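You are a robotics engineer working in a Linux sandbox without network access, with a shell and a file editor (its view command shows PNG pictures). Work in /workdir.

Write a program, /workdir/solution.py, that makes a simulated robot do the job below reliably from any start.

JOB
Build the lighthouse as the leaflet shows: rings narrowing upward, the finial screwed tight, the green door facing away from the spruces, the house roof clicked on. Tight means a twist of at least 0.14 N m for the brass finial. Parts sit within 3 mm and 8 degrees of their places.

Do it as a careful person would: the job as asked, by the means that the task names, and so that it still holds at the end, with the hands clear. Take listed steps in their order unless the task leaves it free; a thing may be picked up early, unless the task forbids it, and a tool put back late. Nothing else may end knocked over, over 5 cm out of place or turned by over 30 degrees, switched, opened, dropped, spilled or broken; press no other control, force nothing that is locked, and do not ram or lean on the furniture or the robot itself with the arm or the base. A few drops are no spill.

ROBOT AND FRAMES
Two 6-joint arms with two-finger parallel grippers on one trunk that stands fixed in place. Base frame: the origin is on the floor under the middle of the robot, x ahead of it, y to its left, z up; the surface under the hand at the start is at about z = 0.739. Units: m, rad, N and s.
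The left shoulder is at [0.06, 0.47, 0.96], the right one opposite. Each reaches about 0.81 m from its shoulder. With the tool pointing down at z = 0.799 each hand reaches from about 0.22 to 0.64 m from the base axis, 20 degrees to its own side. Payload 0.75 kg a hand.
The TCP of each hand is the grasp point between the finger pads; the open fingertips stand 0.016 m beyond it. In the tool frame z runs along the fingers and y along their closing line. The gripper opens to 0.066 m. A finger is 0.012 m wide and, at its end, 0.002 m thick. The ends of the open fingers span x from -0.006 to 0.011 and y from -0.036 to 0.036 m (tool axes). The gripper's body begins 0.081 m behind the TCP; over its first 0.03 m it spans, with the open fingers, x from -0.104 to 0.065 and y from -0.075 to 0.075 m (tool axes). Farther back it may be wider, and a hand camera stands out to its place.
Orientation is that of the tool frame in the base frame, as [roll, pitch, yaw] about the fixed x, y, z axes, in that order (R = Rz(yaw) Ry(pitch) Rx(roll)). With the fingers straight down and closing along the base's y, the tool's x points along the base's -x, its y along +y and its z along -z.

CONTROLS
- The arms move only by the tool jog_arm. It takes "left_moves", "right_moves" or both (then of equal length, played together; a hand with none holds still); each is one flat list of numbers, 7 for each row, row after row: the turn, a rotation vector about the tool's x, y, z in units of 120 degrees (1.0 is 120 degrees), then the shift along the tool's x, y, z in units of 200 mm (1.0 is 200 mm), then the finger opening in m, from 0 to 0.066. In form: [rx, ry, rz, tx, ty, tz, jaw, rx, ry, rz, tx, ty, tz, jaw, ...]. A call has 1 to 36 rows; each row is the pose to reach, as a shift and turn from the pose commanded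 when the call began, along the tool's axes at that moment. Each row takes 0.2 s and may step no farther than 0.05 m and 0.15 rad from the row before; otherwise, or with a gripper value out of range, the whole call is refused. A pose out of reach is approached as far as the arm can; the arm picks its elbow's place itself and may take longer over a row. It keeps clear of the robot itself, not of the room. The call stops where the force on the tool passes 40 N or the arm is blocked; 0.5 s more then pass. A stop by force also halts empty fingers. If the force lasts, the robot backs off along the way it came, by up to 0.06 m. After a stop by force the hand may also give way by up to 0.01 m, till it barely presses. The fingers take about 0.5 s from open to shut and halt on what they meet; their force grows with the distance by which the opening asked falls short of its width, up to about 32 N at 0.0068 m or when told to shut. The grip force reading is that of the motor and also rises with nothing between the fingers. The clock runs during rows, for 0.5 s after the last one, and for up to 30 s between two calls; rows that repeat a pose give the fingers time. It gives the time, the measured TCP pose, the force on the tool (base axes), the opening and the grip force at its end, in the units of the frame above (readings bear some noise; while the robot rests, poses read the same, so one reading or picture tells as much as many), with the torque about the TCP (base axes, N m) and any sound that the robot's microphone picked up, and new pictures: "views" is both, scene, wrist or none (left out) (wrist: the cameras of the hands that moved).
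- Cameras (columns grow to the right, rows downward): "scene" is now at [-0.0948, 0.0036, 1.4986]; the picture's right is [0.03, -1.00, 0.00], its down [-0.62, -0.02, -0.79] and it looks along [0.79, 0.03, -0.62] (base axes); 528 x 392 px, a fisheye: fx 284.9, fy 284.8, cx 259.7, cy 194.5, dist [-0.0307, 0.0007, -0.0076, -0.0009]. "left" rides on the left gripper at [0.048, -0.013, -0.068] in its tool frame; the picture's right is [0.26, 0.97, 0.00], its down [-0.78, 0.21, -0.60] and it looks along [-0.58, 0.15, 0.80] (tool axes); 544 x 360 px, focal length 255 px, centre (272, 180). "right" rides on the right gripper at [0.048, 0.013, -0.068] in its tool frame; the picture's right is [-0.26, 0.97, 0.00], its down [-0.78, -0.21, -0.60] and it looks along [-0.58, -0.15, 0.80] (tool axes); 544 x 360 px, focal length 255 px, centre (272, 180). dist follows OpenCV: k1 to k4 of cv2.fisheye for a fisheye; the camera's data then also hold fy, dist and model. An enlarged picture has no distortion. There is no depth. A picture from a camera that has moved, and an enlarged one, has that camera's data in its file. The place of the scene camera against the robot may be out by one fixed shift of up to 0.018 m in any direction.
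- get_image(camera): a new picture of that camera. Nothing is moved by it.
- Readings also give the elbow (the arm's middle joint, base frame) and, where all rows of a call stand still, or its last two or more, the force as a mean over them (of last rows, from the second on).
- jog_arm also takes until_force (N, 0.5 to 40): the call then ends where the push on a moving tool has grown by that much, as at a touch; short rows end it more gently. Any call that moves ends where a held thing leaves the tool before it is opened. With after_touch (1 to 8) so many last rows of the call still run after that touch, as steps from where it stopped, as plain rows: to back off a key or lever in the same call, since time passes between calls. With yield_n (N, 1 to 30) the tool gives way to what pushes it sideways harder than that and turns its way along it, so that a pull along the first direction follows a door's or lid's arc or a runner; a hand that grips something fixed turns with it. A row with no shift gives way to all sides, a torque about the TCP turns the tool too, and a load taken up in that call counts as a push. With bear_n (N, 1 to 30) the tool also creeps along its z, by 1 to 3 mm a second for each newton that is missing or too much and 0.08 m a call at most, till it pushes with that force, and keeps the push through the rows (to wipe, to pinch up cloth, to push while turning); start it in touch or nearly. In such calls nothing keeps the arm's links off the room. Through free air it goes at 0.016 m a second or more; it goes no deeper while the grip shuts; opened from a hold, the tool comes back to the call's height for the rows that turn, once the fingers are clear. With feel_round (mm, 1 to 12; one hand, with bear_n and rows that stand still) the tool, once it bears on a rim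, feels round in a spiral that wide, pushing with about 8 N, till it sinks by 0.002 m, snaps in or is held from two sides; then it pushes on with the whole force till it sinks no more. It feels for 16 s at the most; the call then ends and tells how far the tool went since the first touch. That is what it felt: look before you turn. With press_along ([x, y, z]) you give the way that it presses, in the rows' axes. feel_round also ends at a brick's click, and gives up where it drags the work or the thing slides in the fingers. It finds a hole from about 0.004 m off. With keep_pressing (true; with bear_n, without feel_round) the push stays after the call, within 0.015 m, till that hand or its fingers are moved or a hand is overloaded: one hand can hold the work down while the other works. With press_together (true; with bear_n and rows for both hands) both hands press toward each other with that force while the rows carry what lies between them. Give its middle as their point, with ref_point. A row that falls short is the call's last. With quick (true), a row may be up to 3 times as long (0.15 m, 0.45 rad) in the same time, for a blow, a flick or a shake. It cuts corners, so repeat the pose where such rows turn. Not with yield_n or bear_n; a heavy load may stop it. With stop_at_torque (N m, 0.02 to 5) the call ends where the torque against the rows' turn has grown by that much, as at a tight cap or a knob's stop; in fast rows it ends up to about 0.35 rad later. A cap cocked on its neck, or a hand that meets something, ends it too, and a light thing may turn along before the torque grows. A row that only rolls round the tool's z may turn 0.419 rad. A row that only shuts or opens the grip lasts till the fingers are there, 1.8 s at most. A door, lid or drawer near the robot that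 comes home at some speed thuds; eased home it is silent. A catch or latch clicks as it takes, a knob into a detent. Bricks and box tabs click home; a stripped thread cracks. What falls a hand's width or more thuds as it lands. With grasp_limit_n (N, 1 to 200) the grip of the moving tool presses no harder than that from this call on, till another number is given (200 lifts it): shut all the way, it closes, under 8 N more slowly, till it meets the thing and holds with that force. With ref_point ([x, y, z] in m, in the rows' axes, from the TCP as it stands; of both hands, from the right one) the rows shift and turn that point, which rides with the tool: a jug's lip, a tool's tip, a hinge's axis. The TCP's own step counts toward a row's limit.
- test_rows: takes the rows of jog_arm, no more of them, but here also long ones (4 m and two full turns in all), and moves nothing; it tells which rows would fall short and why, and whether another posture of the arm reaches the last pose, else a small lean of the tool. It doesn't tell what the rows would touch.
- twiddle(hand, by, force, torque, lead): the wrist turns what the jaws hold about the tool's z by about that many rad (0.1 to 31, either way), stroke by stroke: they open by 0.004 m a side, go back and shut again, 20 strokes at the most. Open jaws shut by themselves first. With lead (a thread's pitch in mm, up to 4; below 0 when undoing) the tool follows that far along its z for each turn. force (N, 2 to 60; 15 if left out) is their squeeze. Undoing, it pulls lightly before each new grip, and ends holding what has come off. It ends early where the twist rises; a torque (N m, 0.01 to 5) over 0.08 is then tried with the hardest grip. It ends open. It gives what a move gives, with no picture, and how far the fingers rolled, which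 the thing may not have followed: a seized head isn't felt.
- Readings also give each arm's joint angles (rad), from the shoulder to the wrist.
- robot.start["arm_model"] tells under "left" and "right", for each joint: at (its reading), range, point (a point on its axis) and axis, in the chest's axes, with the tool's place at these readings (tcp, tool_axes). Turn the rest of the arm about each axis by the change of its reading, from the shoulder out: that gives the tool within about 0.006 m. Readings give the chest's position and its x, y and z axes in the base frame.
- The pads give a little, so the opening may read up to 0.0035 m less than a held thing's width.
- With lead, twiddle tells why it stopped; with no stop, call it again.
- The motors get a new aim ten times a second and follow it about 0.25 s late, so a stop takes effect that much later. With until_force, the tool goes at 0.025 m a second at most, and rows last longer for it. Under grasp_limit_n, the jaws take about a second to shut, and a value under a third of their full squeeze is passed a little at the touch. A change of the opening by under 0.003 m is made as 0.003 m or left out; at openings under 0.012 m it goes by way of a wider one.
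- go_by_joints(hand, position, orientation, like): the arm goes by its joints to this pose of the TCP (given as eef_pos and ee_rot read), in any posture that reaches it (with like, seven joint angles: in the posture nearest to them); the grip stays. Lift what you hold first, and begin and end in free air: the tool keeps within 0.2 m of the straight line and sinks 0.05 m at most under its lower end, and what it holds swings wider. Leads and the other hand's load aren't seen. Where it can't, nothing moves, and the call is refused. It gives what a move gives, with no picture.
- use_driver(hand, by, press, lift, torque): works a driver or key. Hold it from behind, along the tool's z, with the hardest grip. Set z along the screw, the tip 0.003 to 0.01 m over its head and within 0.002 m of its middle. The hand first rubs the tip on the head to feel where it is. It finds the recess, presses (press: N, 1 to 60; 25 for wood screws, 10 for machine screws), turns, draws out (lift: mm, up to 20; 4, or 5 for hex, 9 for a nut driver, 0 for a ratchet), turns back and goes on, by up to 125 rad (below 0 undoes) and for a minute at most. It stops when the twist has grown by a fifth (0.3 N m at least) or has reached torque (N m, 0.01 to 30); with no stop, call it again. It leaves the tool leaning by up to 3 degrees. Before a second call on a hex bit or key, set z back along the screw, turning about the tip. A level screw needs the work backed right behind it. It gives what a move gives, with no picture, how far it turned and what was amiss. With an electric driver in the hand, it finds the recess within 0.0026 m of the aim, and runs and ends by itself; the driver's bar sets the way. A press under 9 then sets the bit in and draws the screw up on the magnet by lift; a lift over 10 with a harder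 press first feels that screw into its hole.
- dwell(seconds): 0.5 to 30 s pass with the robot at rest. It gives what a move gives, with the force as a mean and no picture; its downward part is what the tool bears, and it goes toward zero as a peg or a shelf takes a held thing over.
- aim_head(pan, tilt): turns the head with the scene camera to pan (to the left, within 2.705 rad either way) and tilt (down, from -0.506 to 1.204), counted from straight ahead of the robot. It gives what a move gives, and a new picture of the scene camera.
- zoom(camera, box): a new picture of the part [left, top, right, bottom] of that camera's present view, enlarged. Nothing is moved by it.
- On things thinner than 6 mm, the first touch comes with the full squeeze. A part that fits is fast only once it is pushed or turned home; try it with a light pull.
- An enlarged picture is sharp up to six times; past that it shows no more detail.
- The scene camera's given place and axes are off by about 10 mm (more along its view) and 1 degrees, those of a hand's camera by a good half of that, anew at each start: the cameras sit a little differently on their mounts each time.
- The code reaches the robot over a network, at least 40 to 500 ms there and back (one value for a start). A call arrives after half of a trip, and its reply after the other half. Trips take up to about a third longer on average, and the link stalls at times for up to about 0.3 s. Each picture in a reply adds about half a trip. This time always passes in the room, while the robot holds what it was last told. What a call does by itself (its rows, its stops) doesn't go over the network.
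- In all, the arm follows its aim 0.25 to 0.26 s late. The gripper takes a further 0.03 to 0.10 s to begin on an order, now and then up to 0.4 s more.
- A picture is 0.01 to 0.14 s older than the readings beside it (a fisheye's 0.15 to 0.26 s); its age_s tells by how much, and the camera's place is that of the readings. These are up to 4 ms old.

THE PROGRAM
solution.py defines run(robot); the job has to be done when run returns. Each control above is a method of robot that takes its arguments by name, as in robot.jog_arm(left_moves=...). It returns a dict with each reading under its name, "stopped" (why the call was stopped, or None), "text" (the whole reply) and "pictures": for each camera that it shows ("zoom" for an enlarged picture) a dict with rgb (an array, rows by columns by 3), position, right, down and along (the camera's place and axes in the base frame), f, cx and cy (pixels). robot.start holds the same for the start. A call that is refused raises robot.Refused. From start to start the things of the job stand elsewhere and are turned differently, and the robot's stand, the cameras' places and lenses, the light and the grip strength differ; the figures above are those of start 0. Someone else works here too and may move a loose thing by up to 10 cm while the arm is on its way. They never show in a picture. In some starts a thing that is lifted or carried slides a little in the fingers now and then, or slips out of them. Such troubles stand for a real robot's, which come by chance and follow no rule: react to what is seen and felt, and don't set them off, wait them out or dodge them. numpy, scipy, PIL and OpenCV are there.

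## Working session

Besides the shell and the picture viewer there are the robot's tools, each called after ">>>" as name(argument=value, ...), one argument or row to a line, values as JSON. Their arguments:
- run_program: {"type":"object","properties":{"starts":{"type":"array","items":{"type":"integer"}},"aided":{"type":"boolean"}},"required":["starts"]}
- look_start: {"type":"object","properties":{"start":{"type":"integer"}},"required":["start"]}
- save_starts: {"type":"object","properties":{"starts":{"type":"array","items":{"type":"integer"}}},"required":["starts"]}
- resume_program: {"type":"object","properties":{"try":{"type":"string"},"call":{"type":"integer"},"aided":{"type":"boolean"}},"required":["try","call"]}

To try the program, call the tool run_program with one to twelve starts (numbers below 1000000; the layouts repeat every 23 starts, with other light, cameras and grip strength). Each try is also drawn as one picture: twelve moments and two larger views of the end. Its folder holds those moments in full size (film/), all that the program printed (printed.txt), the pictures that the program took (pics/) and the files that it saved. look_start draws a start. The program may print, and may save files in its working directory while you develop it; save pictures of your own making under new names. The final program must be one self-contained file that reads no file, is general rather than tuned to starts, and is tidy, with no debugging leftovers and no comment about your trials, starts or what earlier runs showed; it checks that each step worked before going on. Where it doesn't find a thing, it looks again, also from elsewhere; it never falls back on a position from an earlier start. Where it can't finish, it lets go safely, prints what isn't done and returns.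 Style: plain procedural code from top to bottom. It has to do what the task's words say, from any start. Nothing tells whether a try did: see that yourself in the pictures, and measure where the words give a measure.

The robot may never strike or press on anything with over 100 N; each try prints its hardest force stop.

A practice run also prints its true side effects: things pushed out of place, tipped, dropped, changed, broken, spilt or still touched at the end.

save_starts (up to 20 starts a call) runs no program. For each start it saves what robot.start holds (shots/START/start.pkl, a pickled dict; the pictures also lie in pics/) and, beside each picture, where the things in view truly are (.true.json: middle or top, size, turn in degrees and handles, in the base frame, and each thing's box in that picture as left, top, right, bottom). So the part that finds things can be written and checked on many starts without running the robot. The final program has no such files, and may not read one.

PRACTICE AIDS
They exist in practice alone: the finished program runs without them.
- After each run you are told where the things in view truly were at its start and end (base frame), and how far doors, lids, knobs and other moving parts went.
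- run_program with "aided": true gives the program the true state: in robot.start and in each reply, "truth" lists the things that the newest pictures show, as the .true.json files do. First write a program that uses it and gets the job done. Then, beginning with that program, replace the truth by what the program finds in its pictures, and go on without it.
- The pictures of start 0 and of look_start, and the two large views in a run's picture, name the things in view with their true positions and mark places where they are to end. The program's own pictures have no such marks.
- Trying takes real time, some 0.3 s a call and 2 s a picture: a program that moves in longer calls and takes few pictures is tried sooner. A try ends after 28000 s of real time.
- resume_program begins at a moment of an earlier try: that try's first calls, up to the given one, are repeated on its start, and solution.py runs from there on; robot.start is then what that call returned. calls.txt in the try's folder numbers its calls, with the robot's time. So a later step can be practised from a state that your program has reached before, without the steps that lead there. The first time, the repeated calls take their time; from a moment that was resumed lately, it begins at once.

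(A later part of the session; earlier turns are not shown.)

```bash
cd /workdir && cat ct.py mk.sh; sed -n 50,95p src/20_mesh.py; cat exp/head.py | head -120
```

```text
# offline cases: for run,c in cases(name,*runs): w,arm,part=setup(run,c)
from hp import *
import functools
cv2.setNumThreads(1)
NAMES={'tower plinth':'plinth','railed gallery':'gallery','amber lens':'lens','lantern window':'window','lantern dome':'dome','keeper house':'house','brick chimney':'chimney','oil shed':'shed','toy spruce':'spruce'}
fl=functools.cache(files)
def folder(run): return glob.glob(f'/workdir/runs/*{run}')[-1]
class Pics:
    class Refused(Exception): pass
    def __init__(s,run,k): s.F,s.L=fl(run); s.k=k
    def last(s): return next(l[2] for l in s.L[s.k::-1] if 'left_eef_pos' in l[2])
    def __getattr__(s,name):
        def f(**kw):
            if name not in ('zoom','get_image'): return dict(s.last(),stopped=None,text='')
            s.k+=1
            while s.L[s.k][0]!=name: s.k+=1
            r=dict(s.L[s.k][2]); r['pictures']={c:dict(p,rgb=np.array(Image.open(s.F[s.k]).convert('RGB'))) for c,p in r['pictures'].items()}; return r
        return f
@functools.cache
def base(run):
    d=folder(run); return restore(None,d,min(int(f.split('/w')[-1][:-4]) for f in glob.glob(d+'/w[0-9]*.pkl')))
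@functools.lru_cache(4)
def scene(run,call):
    w=SimpleNamespace(**vars(base(run))); w.robot=Pics(run,call-11); return scene_picture(w)
def cases(name,*runs):
    return [(run,c) for run in runs for c in pickle.load(open(folder(run)+'/cases.pkl','rb')) if c['name']==name]
def setup(run,c):
    b=base(run); w=SimpleNamespace(**vars(b)); w.arms={h:SimpleNamespace(**vars(a)) for h,a in b.arms.items()}
    w.parts=[SimpleNamespace(**{**vars(p),**s,'missed':list(s['missed']),'seen':[]}) for p,s in zip(b.parts,c['parts'])]
    for p in w.parts:
        if p.base: p.base=w.parts[[q is p.base for q in b.parts].index(True)]
    part=w.parts[c['part']]; part.seen=[scene(run,k) for k in c['parts'][c['part']]['seen'] if k and c['name'] in ('inspect',)]
    w.ledge,w.mats=c['ledge'],list(c['mats']); w.robot=Pics(run,c['call']); note(w,w.robot.last())
    if c['name'] in ('take','locate'): w.furniture=furniture(w)
    for h,a in w.arms.items(): a.held=c['held'][h]
    return w,w.arms.get(c['hand']),part
def truths(run,call):
    out={}
    for l in fl(run)[1][:call+1]:
        if l[2]['pictures']:
            now={}
            for t in l[2].get('truth') or []: now.setdefault(NAMES.get(t['name'],t['name']),[]).append(t)
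            out.update(now)
    return out
def error(run,call,w,part,T):
    """position error in the ledge's terms, tilt error, yaw error"""
    tr=truths(run,call); led=tr['granite ledge'][0]
    if part.name not in tr: return None
    off=apply(w.ledge,(LEDGE['V'].min(0)*[1,1,0]+LEDGE['V'].max(0))/2)-led['centre']
    c=apply(T,(part.shell.min(0)+part.shell.max(0))/2)-off; t=min(tr[part.name],key=lambda t:norm(c-t['centre'])); d=(c-t['centre'])/MM
    if part.name=='spruce' and norm(d)>25: return None
    n=360/len(part.turns); yaw=(np.arctan2(T[1,0],T[0,0])/DEG-t['yaw']+n/2)%n-n/2
    return np.array([*d,np.arccos(np.clip(T[2,2],-1,1))/DEG-t['tilt'],yaw*(not part.round and t['tilt']<30)])
def show(n=48,cols=8,name='/workdir/tmp/a.png'):
    ims=[cv2.imdecode(j,1) for _,t,j in S.IMS][:n]; sheet(ims,min(cols,len(ims)),name)
#!/bin/bash
# mk.sh [exp] : build solution.py from src (+ exp/head.py + exp/NAME.py)
cd /workdir; cat src/*.py > solution.py
[ -n "$1" ] && cat exp/head.py $(for e in "$@"; do echo exp/$e.py; done) >> solution.py
python3 -c "import solution"
    ring = np.pad(np.array(section, float), ((0, 0), (1, 0)))
    middle = ring * 0 + ring.mean(0)
    half = X * length / 2
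    return loft([middle - half, ring - half, ring + half, middle + half], paint)


def patch(x, y, z, width, height, paint):
    """A door or window painted on a wall that faces along y."""
    ring = np.array([[1, 0, 1], [1, 0, -1], [-1, 0, -1], [-1, 0, 1]]) * [width / 2, 0, height / 2]
    return loft(np.array([ring * 0 - 0.02 * Y, ring, ring * 0 + 0.02 * Y]) + [x, y, z], paint)


def rounded(corners, radius, inset):
    """Outline of a convex polygon with rounded corners, moved inward by inset."""
    c = np.array(corners, float)
    after = unit(np.roll(c, -1, 0) - c) @ [[0, -1], [1, 0]]
    before = np.roll(after, 1, 0)
    centres = c - radius * (before + after) / (1 + (before * after).sum(1, keepdims=True))
    t = np.linspace(0, 1, 4)[None, :, None]
    return (centres[:, None] + (radius - inset) * unit(before[:, None] * (1 - t) + after[:, None] * t)).reshape(-1, 2)


def showing(mesh, edges):
    """The mesh with only some of its edges to be looked for."""
    return {**mesh, **{k: mesh[k][edges] for k in ('edges', 'sides', 'sharp')}}


def dent(mesh):
    """A hollow without the edges of its mouth, which hardly show."""
    return showing(mesh, mesh['V'][mesh['edges'], 2].max(1) < mesh['V'][:, 2].max())


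def creased(mesh, z):
    """The mesh with its blunt edges at a height to be looked for as well."""
    return {**mesh, 'sharp': mesh['sharp'] | np.isclose(mesh['V'][mesh['edges'], 2], z * MM).all(1)}


def hoop(d, z, paint=WIRE):
    return lathe([(d - 0.1, z), (d, z - 0.03), (d, z + 0.03), (d - 0.1, z)], paint)


def tube(profile, paint):
    """A body of revolution with the bore for the rod."""
    return lathe([(11, profile[0][1]), *profile, (11, profile[-1][1]), (11, profile[0][1])], paint)




import pickle, time, os, sys, traceback, builtins
cv2.setNumThreads(1)
np.set_printoptions(linewidth=200, suppress=True, precision=1)
CAP = [1500, 4200, 2]; LOG = []; TR = open('trace.txt', 'a', buffering=1) if os.getcwd() != '/workdir' else None; T0 = time.time(); SHORT = []
def tr(*a): builtins.print(len(LOG) - 1, *a, file=TR)
def print(*a): tr('PRINT', *a); SHORT.append(f'{len(LOG) - 1} ' + ' '.join(map(str, a))[:70])
def extra(r):
    return ' | '.join(l for l in r['text'].split('\n') if not l.startswith(('time_s', 'left_', 'right_', 'left joints', 'right joints', 'chest', 'head pan', 'taken', 'stops so')) and 'times; it has' not in l)
class Logged:
    def __init__(s, robot):
        s.r = robot; s.start = robot.start; s.Refused = robot.Refused; LOG.append(('start', {}, s.slim(robot.start), 0))
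    def slim(s, r):
        r = dict(r); r['pictures'] = {c: {k: v for k, v in p.items() if k != 'rgb'} for c, p in r.get('pictures', {}).items()}; return r
    def __getattr__(s, name):
        def f(**kw):
            t = time.time()
            if len(LOG) > CAP[0] or t - T0 > CAP[1] or sum('NOT DONE' in x for x in SHORT) >= CAP[2]: raise SystemError('cap')
            try: r = getattr(s.r, name)(**kw)
            except s.Refused as e: LOG.append((name, kw, dict(text='REFUSED ' + str(e), pictures={}), 0)); tr('REFUSED', name, e); raise
            LOG.append((name, kw, s.slim(r), time.time() - t))
            if extra(r): tr('   ~', name, extra(r)[:300])
            return r
        return f
def light(pic): return {k: (np.uint8(np.clip(v, 0, 255)) if k == 'rgb' else v) for k, v in pic.items() if isinstance(k, str) and k != 'tone'}
def save(w, name):
    seen = [p.seen for p in w.parts]
    for p in w.parts: p.seen = [1] * len(p.seen); p.found = None
    big = [{k: vars(p).pop(k) for k in ('mesh', 'blurred', 'shell', 'grasps', 'widths', 'costs')} for p in w.parts]
    pickle.dump({k: v for k, v in vars(w).items() if k not in ('robot', 'reply', 'furniture', 'lens')}, open(name, 'wb'))
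    for p, s, b in zip(w.parts, seen, big): p.seen = s; vars(p).update(b)
    if not os.path.exists('scene.pkl') and any(seen): pickle.dump((w.lens, light(next(s for s in seen[::-1] if s)[0])), open('scene.pkl', 'wb'))
def restore(robot, folder, call):
    w = SimpleNamespace(**pickle.load(open(f'{folder}/w{call}.pkl', 'rb')), robot=robot); vars(w).setdefault('turns', 0); vars(w).setdefault('tows', 0); w.furniture = furniture(w)
    w.lens, scene = pickle.load(open(f'{folder}/scene.pkl', 'rb')); scene['rgb'] = np.float32(scene['rgb']); fresh = new_kit(w.size)
    for p in w.parts:
        q = next(q for q in fresh if q.name == p.name and norm(q.seat[:2] - p.seat[:2]) < .005)
        vars(p).update({k: v for k, v in vars(q).items() if k not in ('T', 'seen', 'base', 'done')}); p.seen = [scene] * len(p.seen[:1])
    if robot: note(w, robot.start if 'left_eef_pos' in robot.start else robot.dwell(seconds=0.5))
    return w
def auto(robot):
    import glob; now = robot.dwell(seconds=0.5)
    for d in sorted(glob.glob('/workdir/runs/0[1-9]*') + glob.glob('/workdir/runs/[1-9]*'))[::-1]:
        if os.path.exists(d + '/scene.pkl') and os.path.exists(d + '/log.pkl'):
            L = pickle.load(open(d + '/log.pkl', 'rb'))
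            for k in sorted(int(f.split('/w')[-1][:-4]) for f in glob.glob(d + '/w[0-9]*.pkl')):
                r = next(l[2] for l in L[k::-1] + [(0, 0, now)] if 'time_s' in l[2])
                if -1 < now['time_s'] - r['time_s'] < 40 and r is not now and all(norm(np.subtract(r[h + '_eef_pos'], now[h + '_eef_pos'])) < .002 for h in HANDS): tr('restored', d, k); return restore(robot, d, k)
IMS = []
def shot(sights, text):
    for pic in {id(s['pic']): s['pic'] for s in sights}.values():
        S = [s for s in sights if s['pic'] is pic]; uv = np.concatenate([s['line']['uv'] for s in S]); size = 240
        if len(uv): c = (uv.min(0) + uv.max(0)) / 2; half = (uv.max(0) - uv.min(0)).max() / 2 + 20
        else: c = np.array(pic['rgb'].shape[1::-1]) / 2; half = c[0]
        k = size / 2 / half; A = np.array([[k, 0, size / 2 - k * c[0]], [0, k, size / 2 - k * c[1]]])
        im = cv2.warpAffine(pic['rgb'], A, (size, size), flags=cv2.INTER_LINEAR).clip(0, 255).astype(np.uint8)
        for s in S:
            for p, hh in zip(s['line']['uv'], s['hit']):
                q = A @ [*p, 1]; cv2.circle(im, (int(q[0] * 16), int(q[1] * 16)), 9, (0, 255, 255) if hh > 0.5 else (255, 0, 255), -1, cv2.LINE_AA, 4)
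        cv2.putText(im, f'{len(LOG) - 1} {text}', (3, 14), 0, 0.42, (255, 255, 0), 1, cv2.LINE_AA); IMS.append((len(LOG) - 1, text, cv2.imencode('.jpg', im)[1]))
def diff(T, U, at=0 * Z): return f'{(apply(T, at) - apply(U, at)) / MM} {turn_vector(T @ inv(U)) / DEG}'
def wrap(name, before=None, after=None):
    f = globals()[name]
    def g(*a, **k):
        b = before(*a, **k) if before else None; r = f(*a, **k)
        if after: after(r, b, *a, **k)
        return r
    globals()[name] = g
def _mount(w, part):
    if part.tries == 1: tr('=====', part.name, f'{time.time() - T0:.0f}s'); save(w, f'w{len(LOG) - 1}.pkl')
    else: tr('--- try', part.tries, part.name)
    if part.tries == 11: print('NOT DONE', part.name)
wrap('work_at', _mount); wrap('get_bearings', None, lambda r, b, w: save(w, f'w{len(LOG) - 1}.pkl'))
wrap('sweep_for', None, lambda r, b, w, part: print('sweep', part.name, r and f'{r[0].hand} {r[2] / MM} lean {np.arccos(min(-r[1][2, 2], 1)) / DEG:.0f} h {(r[1][2, 3] - w.table) / MM:.0f}'))
def _plan(r, b, w, part):
    d = ''
    for choice, a, b in r[1]:
        h, k, A = leg_of(part, a, choice); B = leg_of(part, b, choice)[2]; d += f' g{k // 528}.{k % 6}{h[0]}{np.arccos(np.clip(-A[2, 2], -1, 1)) / DEG * np.sign(A[2, 0]):.0f}>{np.arccos(np.clip(-B[2, 2], -1, 1)) / DEG * np.sign(B[2, 0]):.0f}' + ('R' if b.seat is None else f'G{(b.T - goal_of(w, part))[2, 3] / MM:.0f}' if b.seat is part else 'H')
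    tr('plan', part.name, f'{r[0]:.1f}', d)
wrap('plan', None, _plan)
def _refine(r, b, w, part, pics, T):
    part.found, part.effort = r, 0
    if 'hand' in pics[-1]: tr('inspect', diff(r.T, T, part.middle), f'{r.support:.2f} tilt {np.arccos(min(r.T[2, 2], 1)) / DEG:.0f}'); shot(r.sights[-1:], f'insp {r.support:.2f}')
wrap('refine', None, _refine)
wrap('find_parts', lambda w, *a: [p for p in w.parts if p.T is None], lambda r, b, w, *a: [(tr('found', p.name, None if p.T is None else f'{p.T[:3, 3] / MM} tilt {np.arccos(min(p.T[2, 2], 1)) / DEG:.0f} {p.found.support:.2f}'), p.T is None or shot(p.found.sights, 'found ' + p.name)) for p in b])
wrap('grip', None, lambda r, b, w, arm, jaw, *a: tr('grip', jaw, a, f'gap {arm.gap / MM:.1f}', 'off', (inv(links(arm.hand, arm.aim)[0]) @ arm.tcp)[:3, 3] / MM, 'F', arm.force))
wrap('look_in_hand', lambda w, arm, *a: arm.held, lambda r, b, w, arm, part, pic: (tr('inhand', diff(arm.held, b, part.middle), f'{r.support:.2f}'), shot(r.sights, f'hand {r.support:.2f}')))
wrap('look_at_seat', None, lambda r, b, w, arm, *a: (tr('seat', diff(r.change, np.eye(4), arm.tcp[:3, 3]), [(len(s['hit']), round(float(s['support']), 2)) for s in r.sights]), shot(r.sights, 'seat')))
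REF = [np.eye(4)]
def _enter(w, arm, *a): REF[0] = next(x for x in a if isinstance(x, np.ndarray)); tr('enter q', np.round(arm.q, 2).tolist(), f'give {give_of(arm) / MM:.2f}')
wrap('enter', _enter); wrap('set_down', _enter)
wrap('approach', None, lambda r, b, w, arm, T, h: tr('  appr', (arm.tcp - REF[0])[:3, 3] / MM, 'aim', (T - REF[0])[:2, 3] / MM, 'rot', turn_vector(arm.tcp @ inv(T)) / DEG, 'F', arm.force))
wrap('onward', None, lambda r, b, w, arm, s, *a: tr('  on', np.round(np.sum(s, 0)[2] / MM, 1), (arm.tcp - REF[0])[:3, 3] / MM, 'lag', round((arm.tcp - links(arm.hand, arm.aim)[0])[2, 3] / MM, 1), 'F', arm.force))
wrap('sits', None, lambda r, b, part, T, goal, *a: norm((T - goal)[:3, 3]) < .04 and tr('sits', r, diff(T, goal, part.middle)))
wrap('watch_ledge', None, lambda r, b, w: r > .7 * MM and (print if r > 3 * MM else tr)(f'ledge moved {r / MM:.1f}'))
wrap('confirm', None, lambda r, b, w, arm, part: (tr('confirm', part.done, [round(float(s['support']), 2) for s in r.sights]), shot(r.sights, f'conf {part.done}'), part.done or print('unconfirmed', part.name)))
wrap('calibrate', None, lambda r, b, w, *a: tr('calibrated', w.size, w.table, *[a.flaws * 1e3 for a in w.arms.values()]))
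def state(w, arm, text): tr(text, (arm.tcp - links(arm.hand, arm.aim)[0])[:3, 3] / MM, 'rot', turn_vector(arm.tcp @ inv(links(arm.hand, arm.aim)[0])) / DEG, 'F', arm.force, 'M', np.round(arm.torque, 2).tolist(), f'roll {-arm.torque @ arm.tcp[:3, 2]:.3f} gap {arm.gap / MM:.1f} grip', w.reply[arm.hand + '_grip_force'])
wrap('swing', None, lambda r, b, w, arm, axis, angle, *a, **k: state(w, arm, f'  swing {angle / DEG:.0f}'))
wrap('let_go', lambda w, arm, *a: state(w, arm, 'let go'))
wrap('straddle', None, lambda r, b, w, arm, part, T: tr('straddle', (r - part.T[:3, 3]) / MM, 'in tool', apply(inv(arm.tcp), r) / MM))
wrap('press_for', None, lambda r, b, w, part: (REF.__setitem__(0, r[1]), tr('press', r[0].hand, f'lean {np.arccos(min(-r[1][2, 2], 1)) / DEG:.0f}', np.round(joints_for(r[0].hand, r[1]), 2).tolist())))
wrap('drive', None, lambda r, b, w, arm, *a, **k: sys._getframe(2).f_code.co_name == 'press_on' and tr('  push', (arm.tcp - REF[0])[:3, 3] / MM, 'F', arm.force, f'gap {arm.gap / MM:.1f}'))
wrap('stroke_for', None, lambda r, b, w, part: tr('stroke', r[0].hand, f'lean {np.arccos(-r[1][2, 2]) / DEG:.0f} angle {r[2] / DEG:.0f}', np.round(joints_for(r[0].hand, r[1]), 2).tolist()))
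def _tow(r, b, w):
    if r:
        A, B = links(r[0].hand, r[1][[3, -1]])[0]; TOW[:] = [B @ inv(A) @ w.ledge]; tr('tow', r[0].hand, diff(B, A), f'over {overreach(w, w.ledge):.2f}>{overreach(w, TOW[0]):.2f}')
def _tow0(w):
    if TOW: tr('towed off by', diff(w.ledge, TOW.pop(), np.array([*ROD, 0]) * MM), [round(float(norm((goal_of(w, w.parts[-1])[:3, 3] - SHOULDER[h])[:2])), 3) for h in HANDS])
TOW = []; wrap('tow_for', _tow0, _tow)
wrap('straighten', lambda w, arm, part, up: angle_between((arm.tcp @ arm.held)[:3, 2], up), lambda r, b, w, arm, part, up: tr('straightened', r, f'{b / DEG:.1f} > {angle_between((arm.tcp @ arm.held)[:3, 2], up) / DEG:.1f}'))
wrap('route', None, lambda r, b, *a: r[1] < 6 * MM and tr(f'tight route {r[1] / MM:.1f}', sys._getframe(2).f_back and sys._getframe(3).f_code.co_name))
wrap('is_caught', None, lambda r, b, w, arm, *a: tr('caught', r, truth(w, 'finial')))
def truth(w, name): return [(t['centre'], t['yaw'], t['tilt']) for t in w.reply.get('truth', []) if name in t['name']]
wrap('stroke', None, lambda r, b, w, arm, *a: tr('twist', r, f'turns {w.turns:.1f} {time.time() - T0:.0f}s'))
wrap('tighten', lambda w, part: (tr('saved'), save(w, f'w{len(LOG) - 1}.pkl')))
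CASES = []
def snap(name):
    def f(w, *a):
```

```bash
cd /workdir && ls runs/*/cases.pkl | sed 's#runs/##;s#/cases.pkl##' | tr '\n' ' '; sed -n 120,150p exp/head.py; cat exp/full.py; sed -n 150,202p src/50_survey.py; sed -n 1,60p src/30_fit.py
```

```text
019_start0 019_start3 019_start5 019_start7 020_start2 020_start4 020_start6 020_start9 021_start1 021_start10 021_start11 021_start8 022_start1 023_start1 024_start1 025_start1 026_start1 027_start24 027_start26 027_start29 027_start33 028_start12 028_start13 028_start14 028_start15 028_start16 028_start17 028_start19 028_start20 028_start21 028_start22 029_start18 030_start37 030_start40 030_start41 030_start43 030_start44 030_start45 031_start35 031_start36 031_start38 031_start39 031_start42 031_start63 032_start42 033_start42 034_start42 035_start42 036_start42 037_start42 038_start36 039_start36 040_start42 041_start42 042_start42 043_start42 044_start42 045_start42 046_start42 047_start36 048_start25 048_start27 048_start32 048_start52 048_start64 048_start65     def f(w, *a):
        part = next(x for x in a if hasattr(x, 'seat') and hasattr(x, 'mesh')); arm = next((x.hand for x in a if hasattr(x, 'flaws')), None)
        CASES.append(dict(name=name, call=len(LOG) - 1, part=[p is part for p in w.parts].index(True), hand=arm, ledge=w.ledge, mats=list(w.mats),
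                          parts=[dict(T=p.T, done=p.done, fast=p.fast, missed=list(p.missed), seen=[s.get('call') for s in p.seen]) for p in w.parts],
                          held={h: x.held for h, x in w.arms.items()}))
    wrap(name, f)
for _n in ('inspect', 'look_in_hand', 'confirm', 'locate', 'take'): snap(_n)
wrap('scene_picture', None, lambda r, b, *a: r.update(call=len(LOG) - 1))
def guarded(body):
    def run(robot):
        global T0; T0 = time.time()
        try: body(Logged(robot))
        except Exception: tr(traceback.format_exc()); SHORT.append(traceback.format_exc()[-500:])
        pickle.dump(LOG, open('log.pkl', 'wb')); pickle.dump(IMS, open('ims.pkl', 'wb')); pickle.dump(CASES, open('cases.pkl', 'wb')); TR.flush()
        import resource; builtins.print(f'{len(LOG)} calls {time.time() - T0:.0f}s cpu {time.process_time():.0f}s {resource.getrusage(0).ru_maxrss // 1024}MB;', '; '.join(SHORT)[-900:])
    return run
run = guarded(run)
CAP[:] = [2400, 11000, 2]


def fit_mat(pic, T):
    return fit_flat(pic, PAD, T, 0.004, 0.02)


def rides(w, part):
    """Whether a part is on the ledge."""
    return part.T is not None and outside(LEDGE_RIM, apply(inv(w.ledge) @ part.T, [part.middle]))[0] < 0


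def place_ledge(w, T):
    """Notes that the ledge, with the parts on it, is now at T; tells how far it has moved."""
    moved = norm(apply(T - w.ledge, LEDGE['V']), axis=1).max()
    for part in w.parts:
        if rides(w, part):
            part.T, part.seen = T @ inv(w.ledge) @ part.T, part.seen if moved < 2 * MM else []
    w.ledge = T
    w.furniture = furniture(w)
    return moved


def watch_ledge(w):
    """Brings the place of the ledge up to date; tells how far it has moved."""
    def tried(T):
        return fit_flat(pic, LEDGE, T, others=[(part.mesh, inv(w.head) @ T @ inv(w.ledge) @ part.T) for part in riders])

    riders = [part for part in w.parts if rides(w, part)]
    pic = scene_picture(w, w.ledge[:3, 3], 55)
    found = tried(w.ledge)
    if found.score < 0.55:
        pic = scene_picture(w)
        guesses = sorted((slide(pic, LEDGE, inv(w.head) @ w.ledge @ pose(about(2, yaw)), 0.15, cells=45)
                          for yaw in np.arange(0, 360, 3) * DEG), key=lambda guess: -guess[0])
        found = best_of([found, *(tried(on_ray(w.head @ T, w.head, w.ledge[2, 3])) for _, T in guesses[:8])])
    return place_ledge(w, found.T)


def find_furniture(w, picture):
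    """Finds ledge, mats and leaflet as well as the scene camera alone can; returns its picture in true colours."""
    pic = prepare(picture)
    w.head = pic['camera'] = pic['given']
    rough = find_ledge(pic, w.table)
    w.gain = stone_gain(pic, inv(w.head) @ rough)
    pic = dict(prepare(picture, w.gain), camera=w.head)
    w.ledge = fit_flat(pic, LEDGE, rough, 0.04).T
    w.mats = [fit_mat(pic, T).T for T in find_mats(pic, w.ledge)]
    w.leaflet = find_leaflet(pic, w.ledge)
    w.tabletop = find_tabletop(pic, w.leaflet)
    w.furniture = furniture(w)
    return pic


# ---------------------------------------------------------------- fitting shapes to pictures


def pixels(pic, points):
    """Columns and rows of points given in the camera's frame."""
    return points[..., :2] / np.maximum(points[..., 2:], 1e-4) * pic['f'] + pic['centre']


def inside(pic, uv, margin=2):
    h, w = pic['rgb'].shape[:2]
    return (uv[..., 0] > margin) & (uv[..., 1] > margin) & (uv[..., 0] < w - 1 - margin) & (uv[..., 1] < h - 1 - margin)


def sample(image, uv):
    uv = np.ascontiguousarray(uv, np.float32)
    return cv2.remap(image, uv, None, cv2.INTER_LINEAR, borderMode=cv2.BORDER_REPLICATE)


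def cross(a, b):
    return a[..., [1, 2, 0]] * b[..., [2, 0, 1]] - a[..., [2, 0, 1]] * b[..., [1, 2, 0]]


def hidden(points, mesh, T):
    """Which points (camera frame) have some thickness of the mesh at T in front of them."""
    V = apply(T, mesh['V'])
    flat, spots = V[:, :2] / np.maximum(V[:, 2:], 1e-4), points[:, :2] / points[:, 2:]
    near = ((spots >= flat.min(0)) & (spots <= flat.max(0))).all(1) & (points[:, 2] > V[:, 2].min())
    if not near.any():
        return near
    corners = flat[mesh['F']]
    A = V[mesh['F'][((corners.max(1) >= spots[near].min(0)) & (corners.min(1) <= spots[near].max(0))).all(1)]]
    planes = cross(A, np.roll(A, -1, axis=1))
    volume = (planes[:, 0] * A[:, 2]).sum(1)
    p = points[near] + 1e-7 * np.array([0.7, 1.3, 0])
    s = [(planes[:, k] * np.sign(volume)[:, None]) @ p.T for k in range(3)]
    face, point = np.nonzero((s[0] > 0) & (s[1] > 0) & (s[2] > 0))
    share = np.abs(volume[face]) / (s[0][face, point] + s[1][face, point] + s[2][face, point])
    depth = np.bincount(point, -np.sign(volume[face]) * np.maximum(1 - share, 0), len(p)) * norm(p, axis=1)
    near[near] = depth > 0.4 * MM
    return near


def outline(pic, mesh, T, others=(), count=250):
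    """Points along the visible contours and creases of a mesh, with their normals in the picture."""
    V = apply(T, mesh['V'])
    facing = -(unit(mesh['N'] @ T[:3, :3].T) * unit(V[mesh['F'][:, 0]])).sum(1)[mesh['sides']]
    contour = facing.prod(1) < 0
    ids = np.flatnonzero((contour | (mesh['sharp'] & (facing.min(1) > 0.1))) & (V[mesh['edges'], 2].min(1) > 0.01))
    ends = pixels(pic, V[mesh['edges'][ids]])
    run = np.concatenate([[0], np.cumsum(norm(ends[:, 1] - ends[:, 0], axis=1))])
    at = np.arange(0.7, run[-1], max(2.0, run[-1] / 5000))
    k = np.searchsorted(run, at) - 1
    t = (at - run[k]) / (run[k + 1] - run[k])
    shown = np.flatnonzero(inside(pic, ends[k, 0] + t[:, None] * (ends[k, 1] - ends[k, 0])))
    stride = len(shown) // (2 * count) + 1
    k, t = k[shown[::stride]], t[shown[::stride]]
    a, b = mesh['edges'][ids[k]].T
    t = t * V[a, 2] / (t * V[a, 2] + (1 - t) * V[b, 2])
    points = mesh['V'][a] + t[:, None] * (mesh['V'][b] - mesh['V'][a])
    wire = mesh['paint'][mesh['sides'][ids[k], 0]] >= WIRE  # a wire has two contours, and does not show before its own part
```

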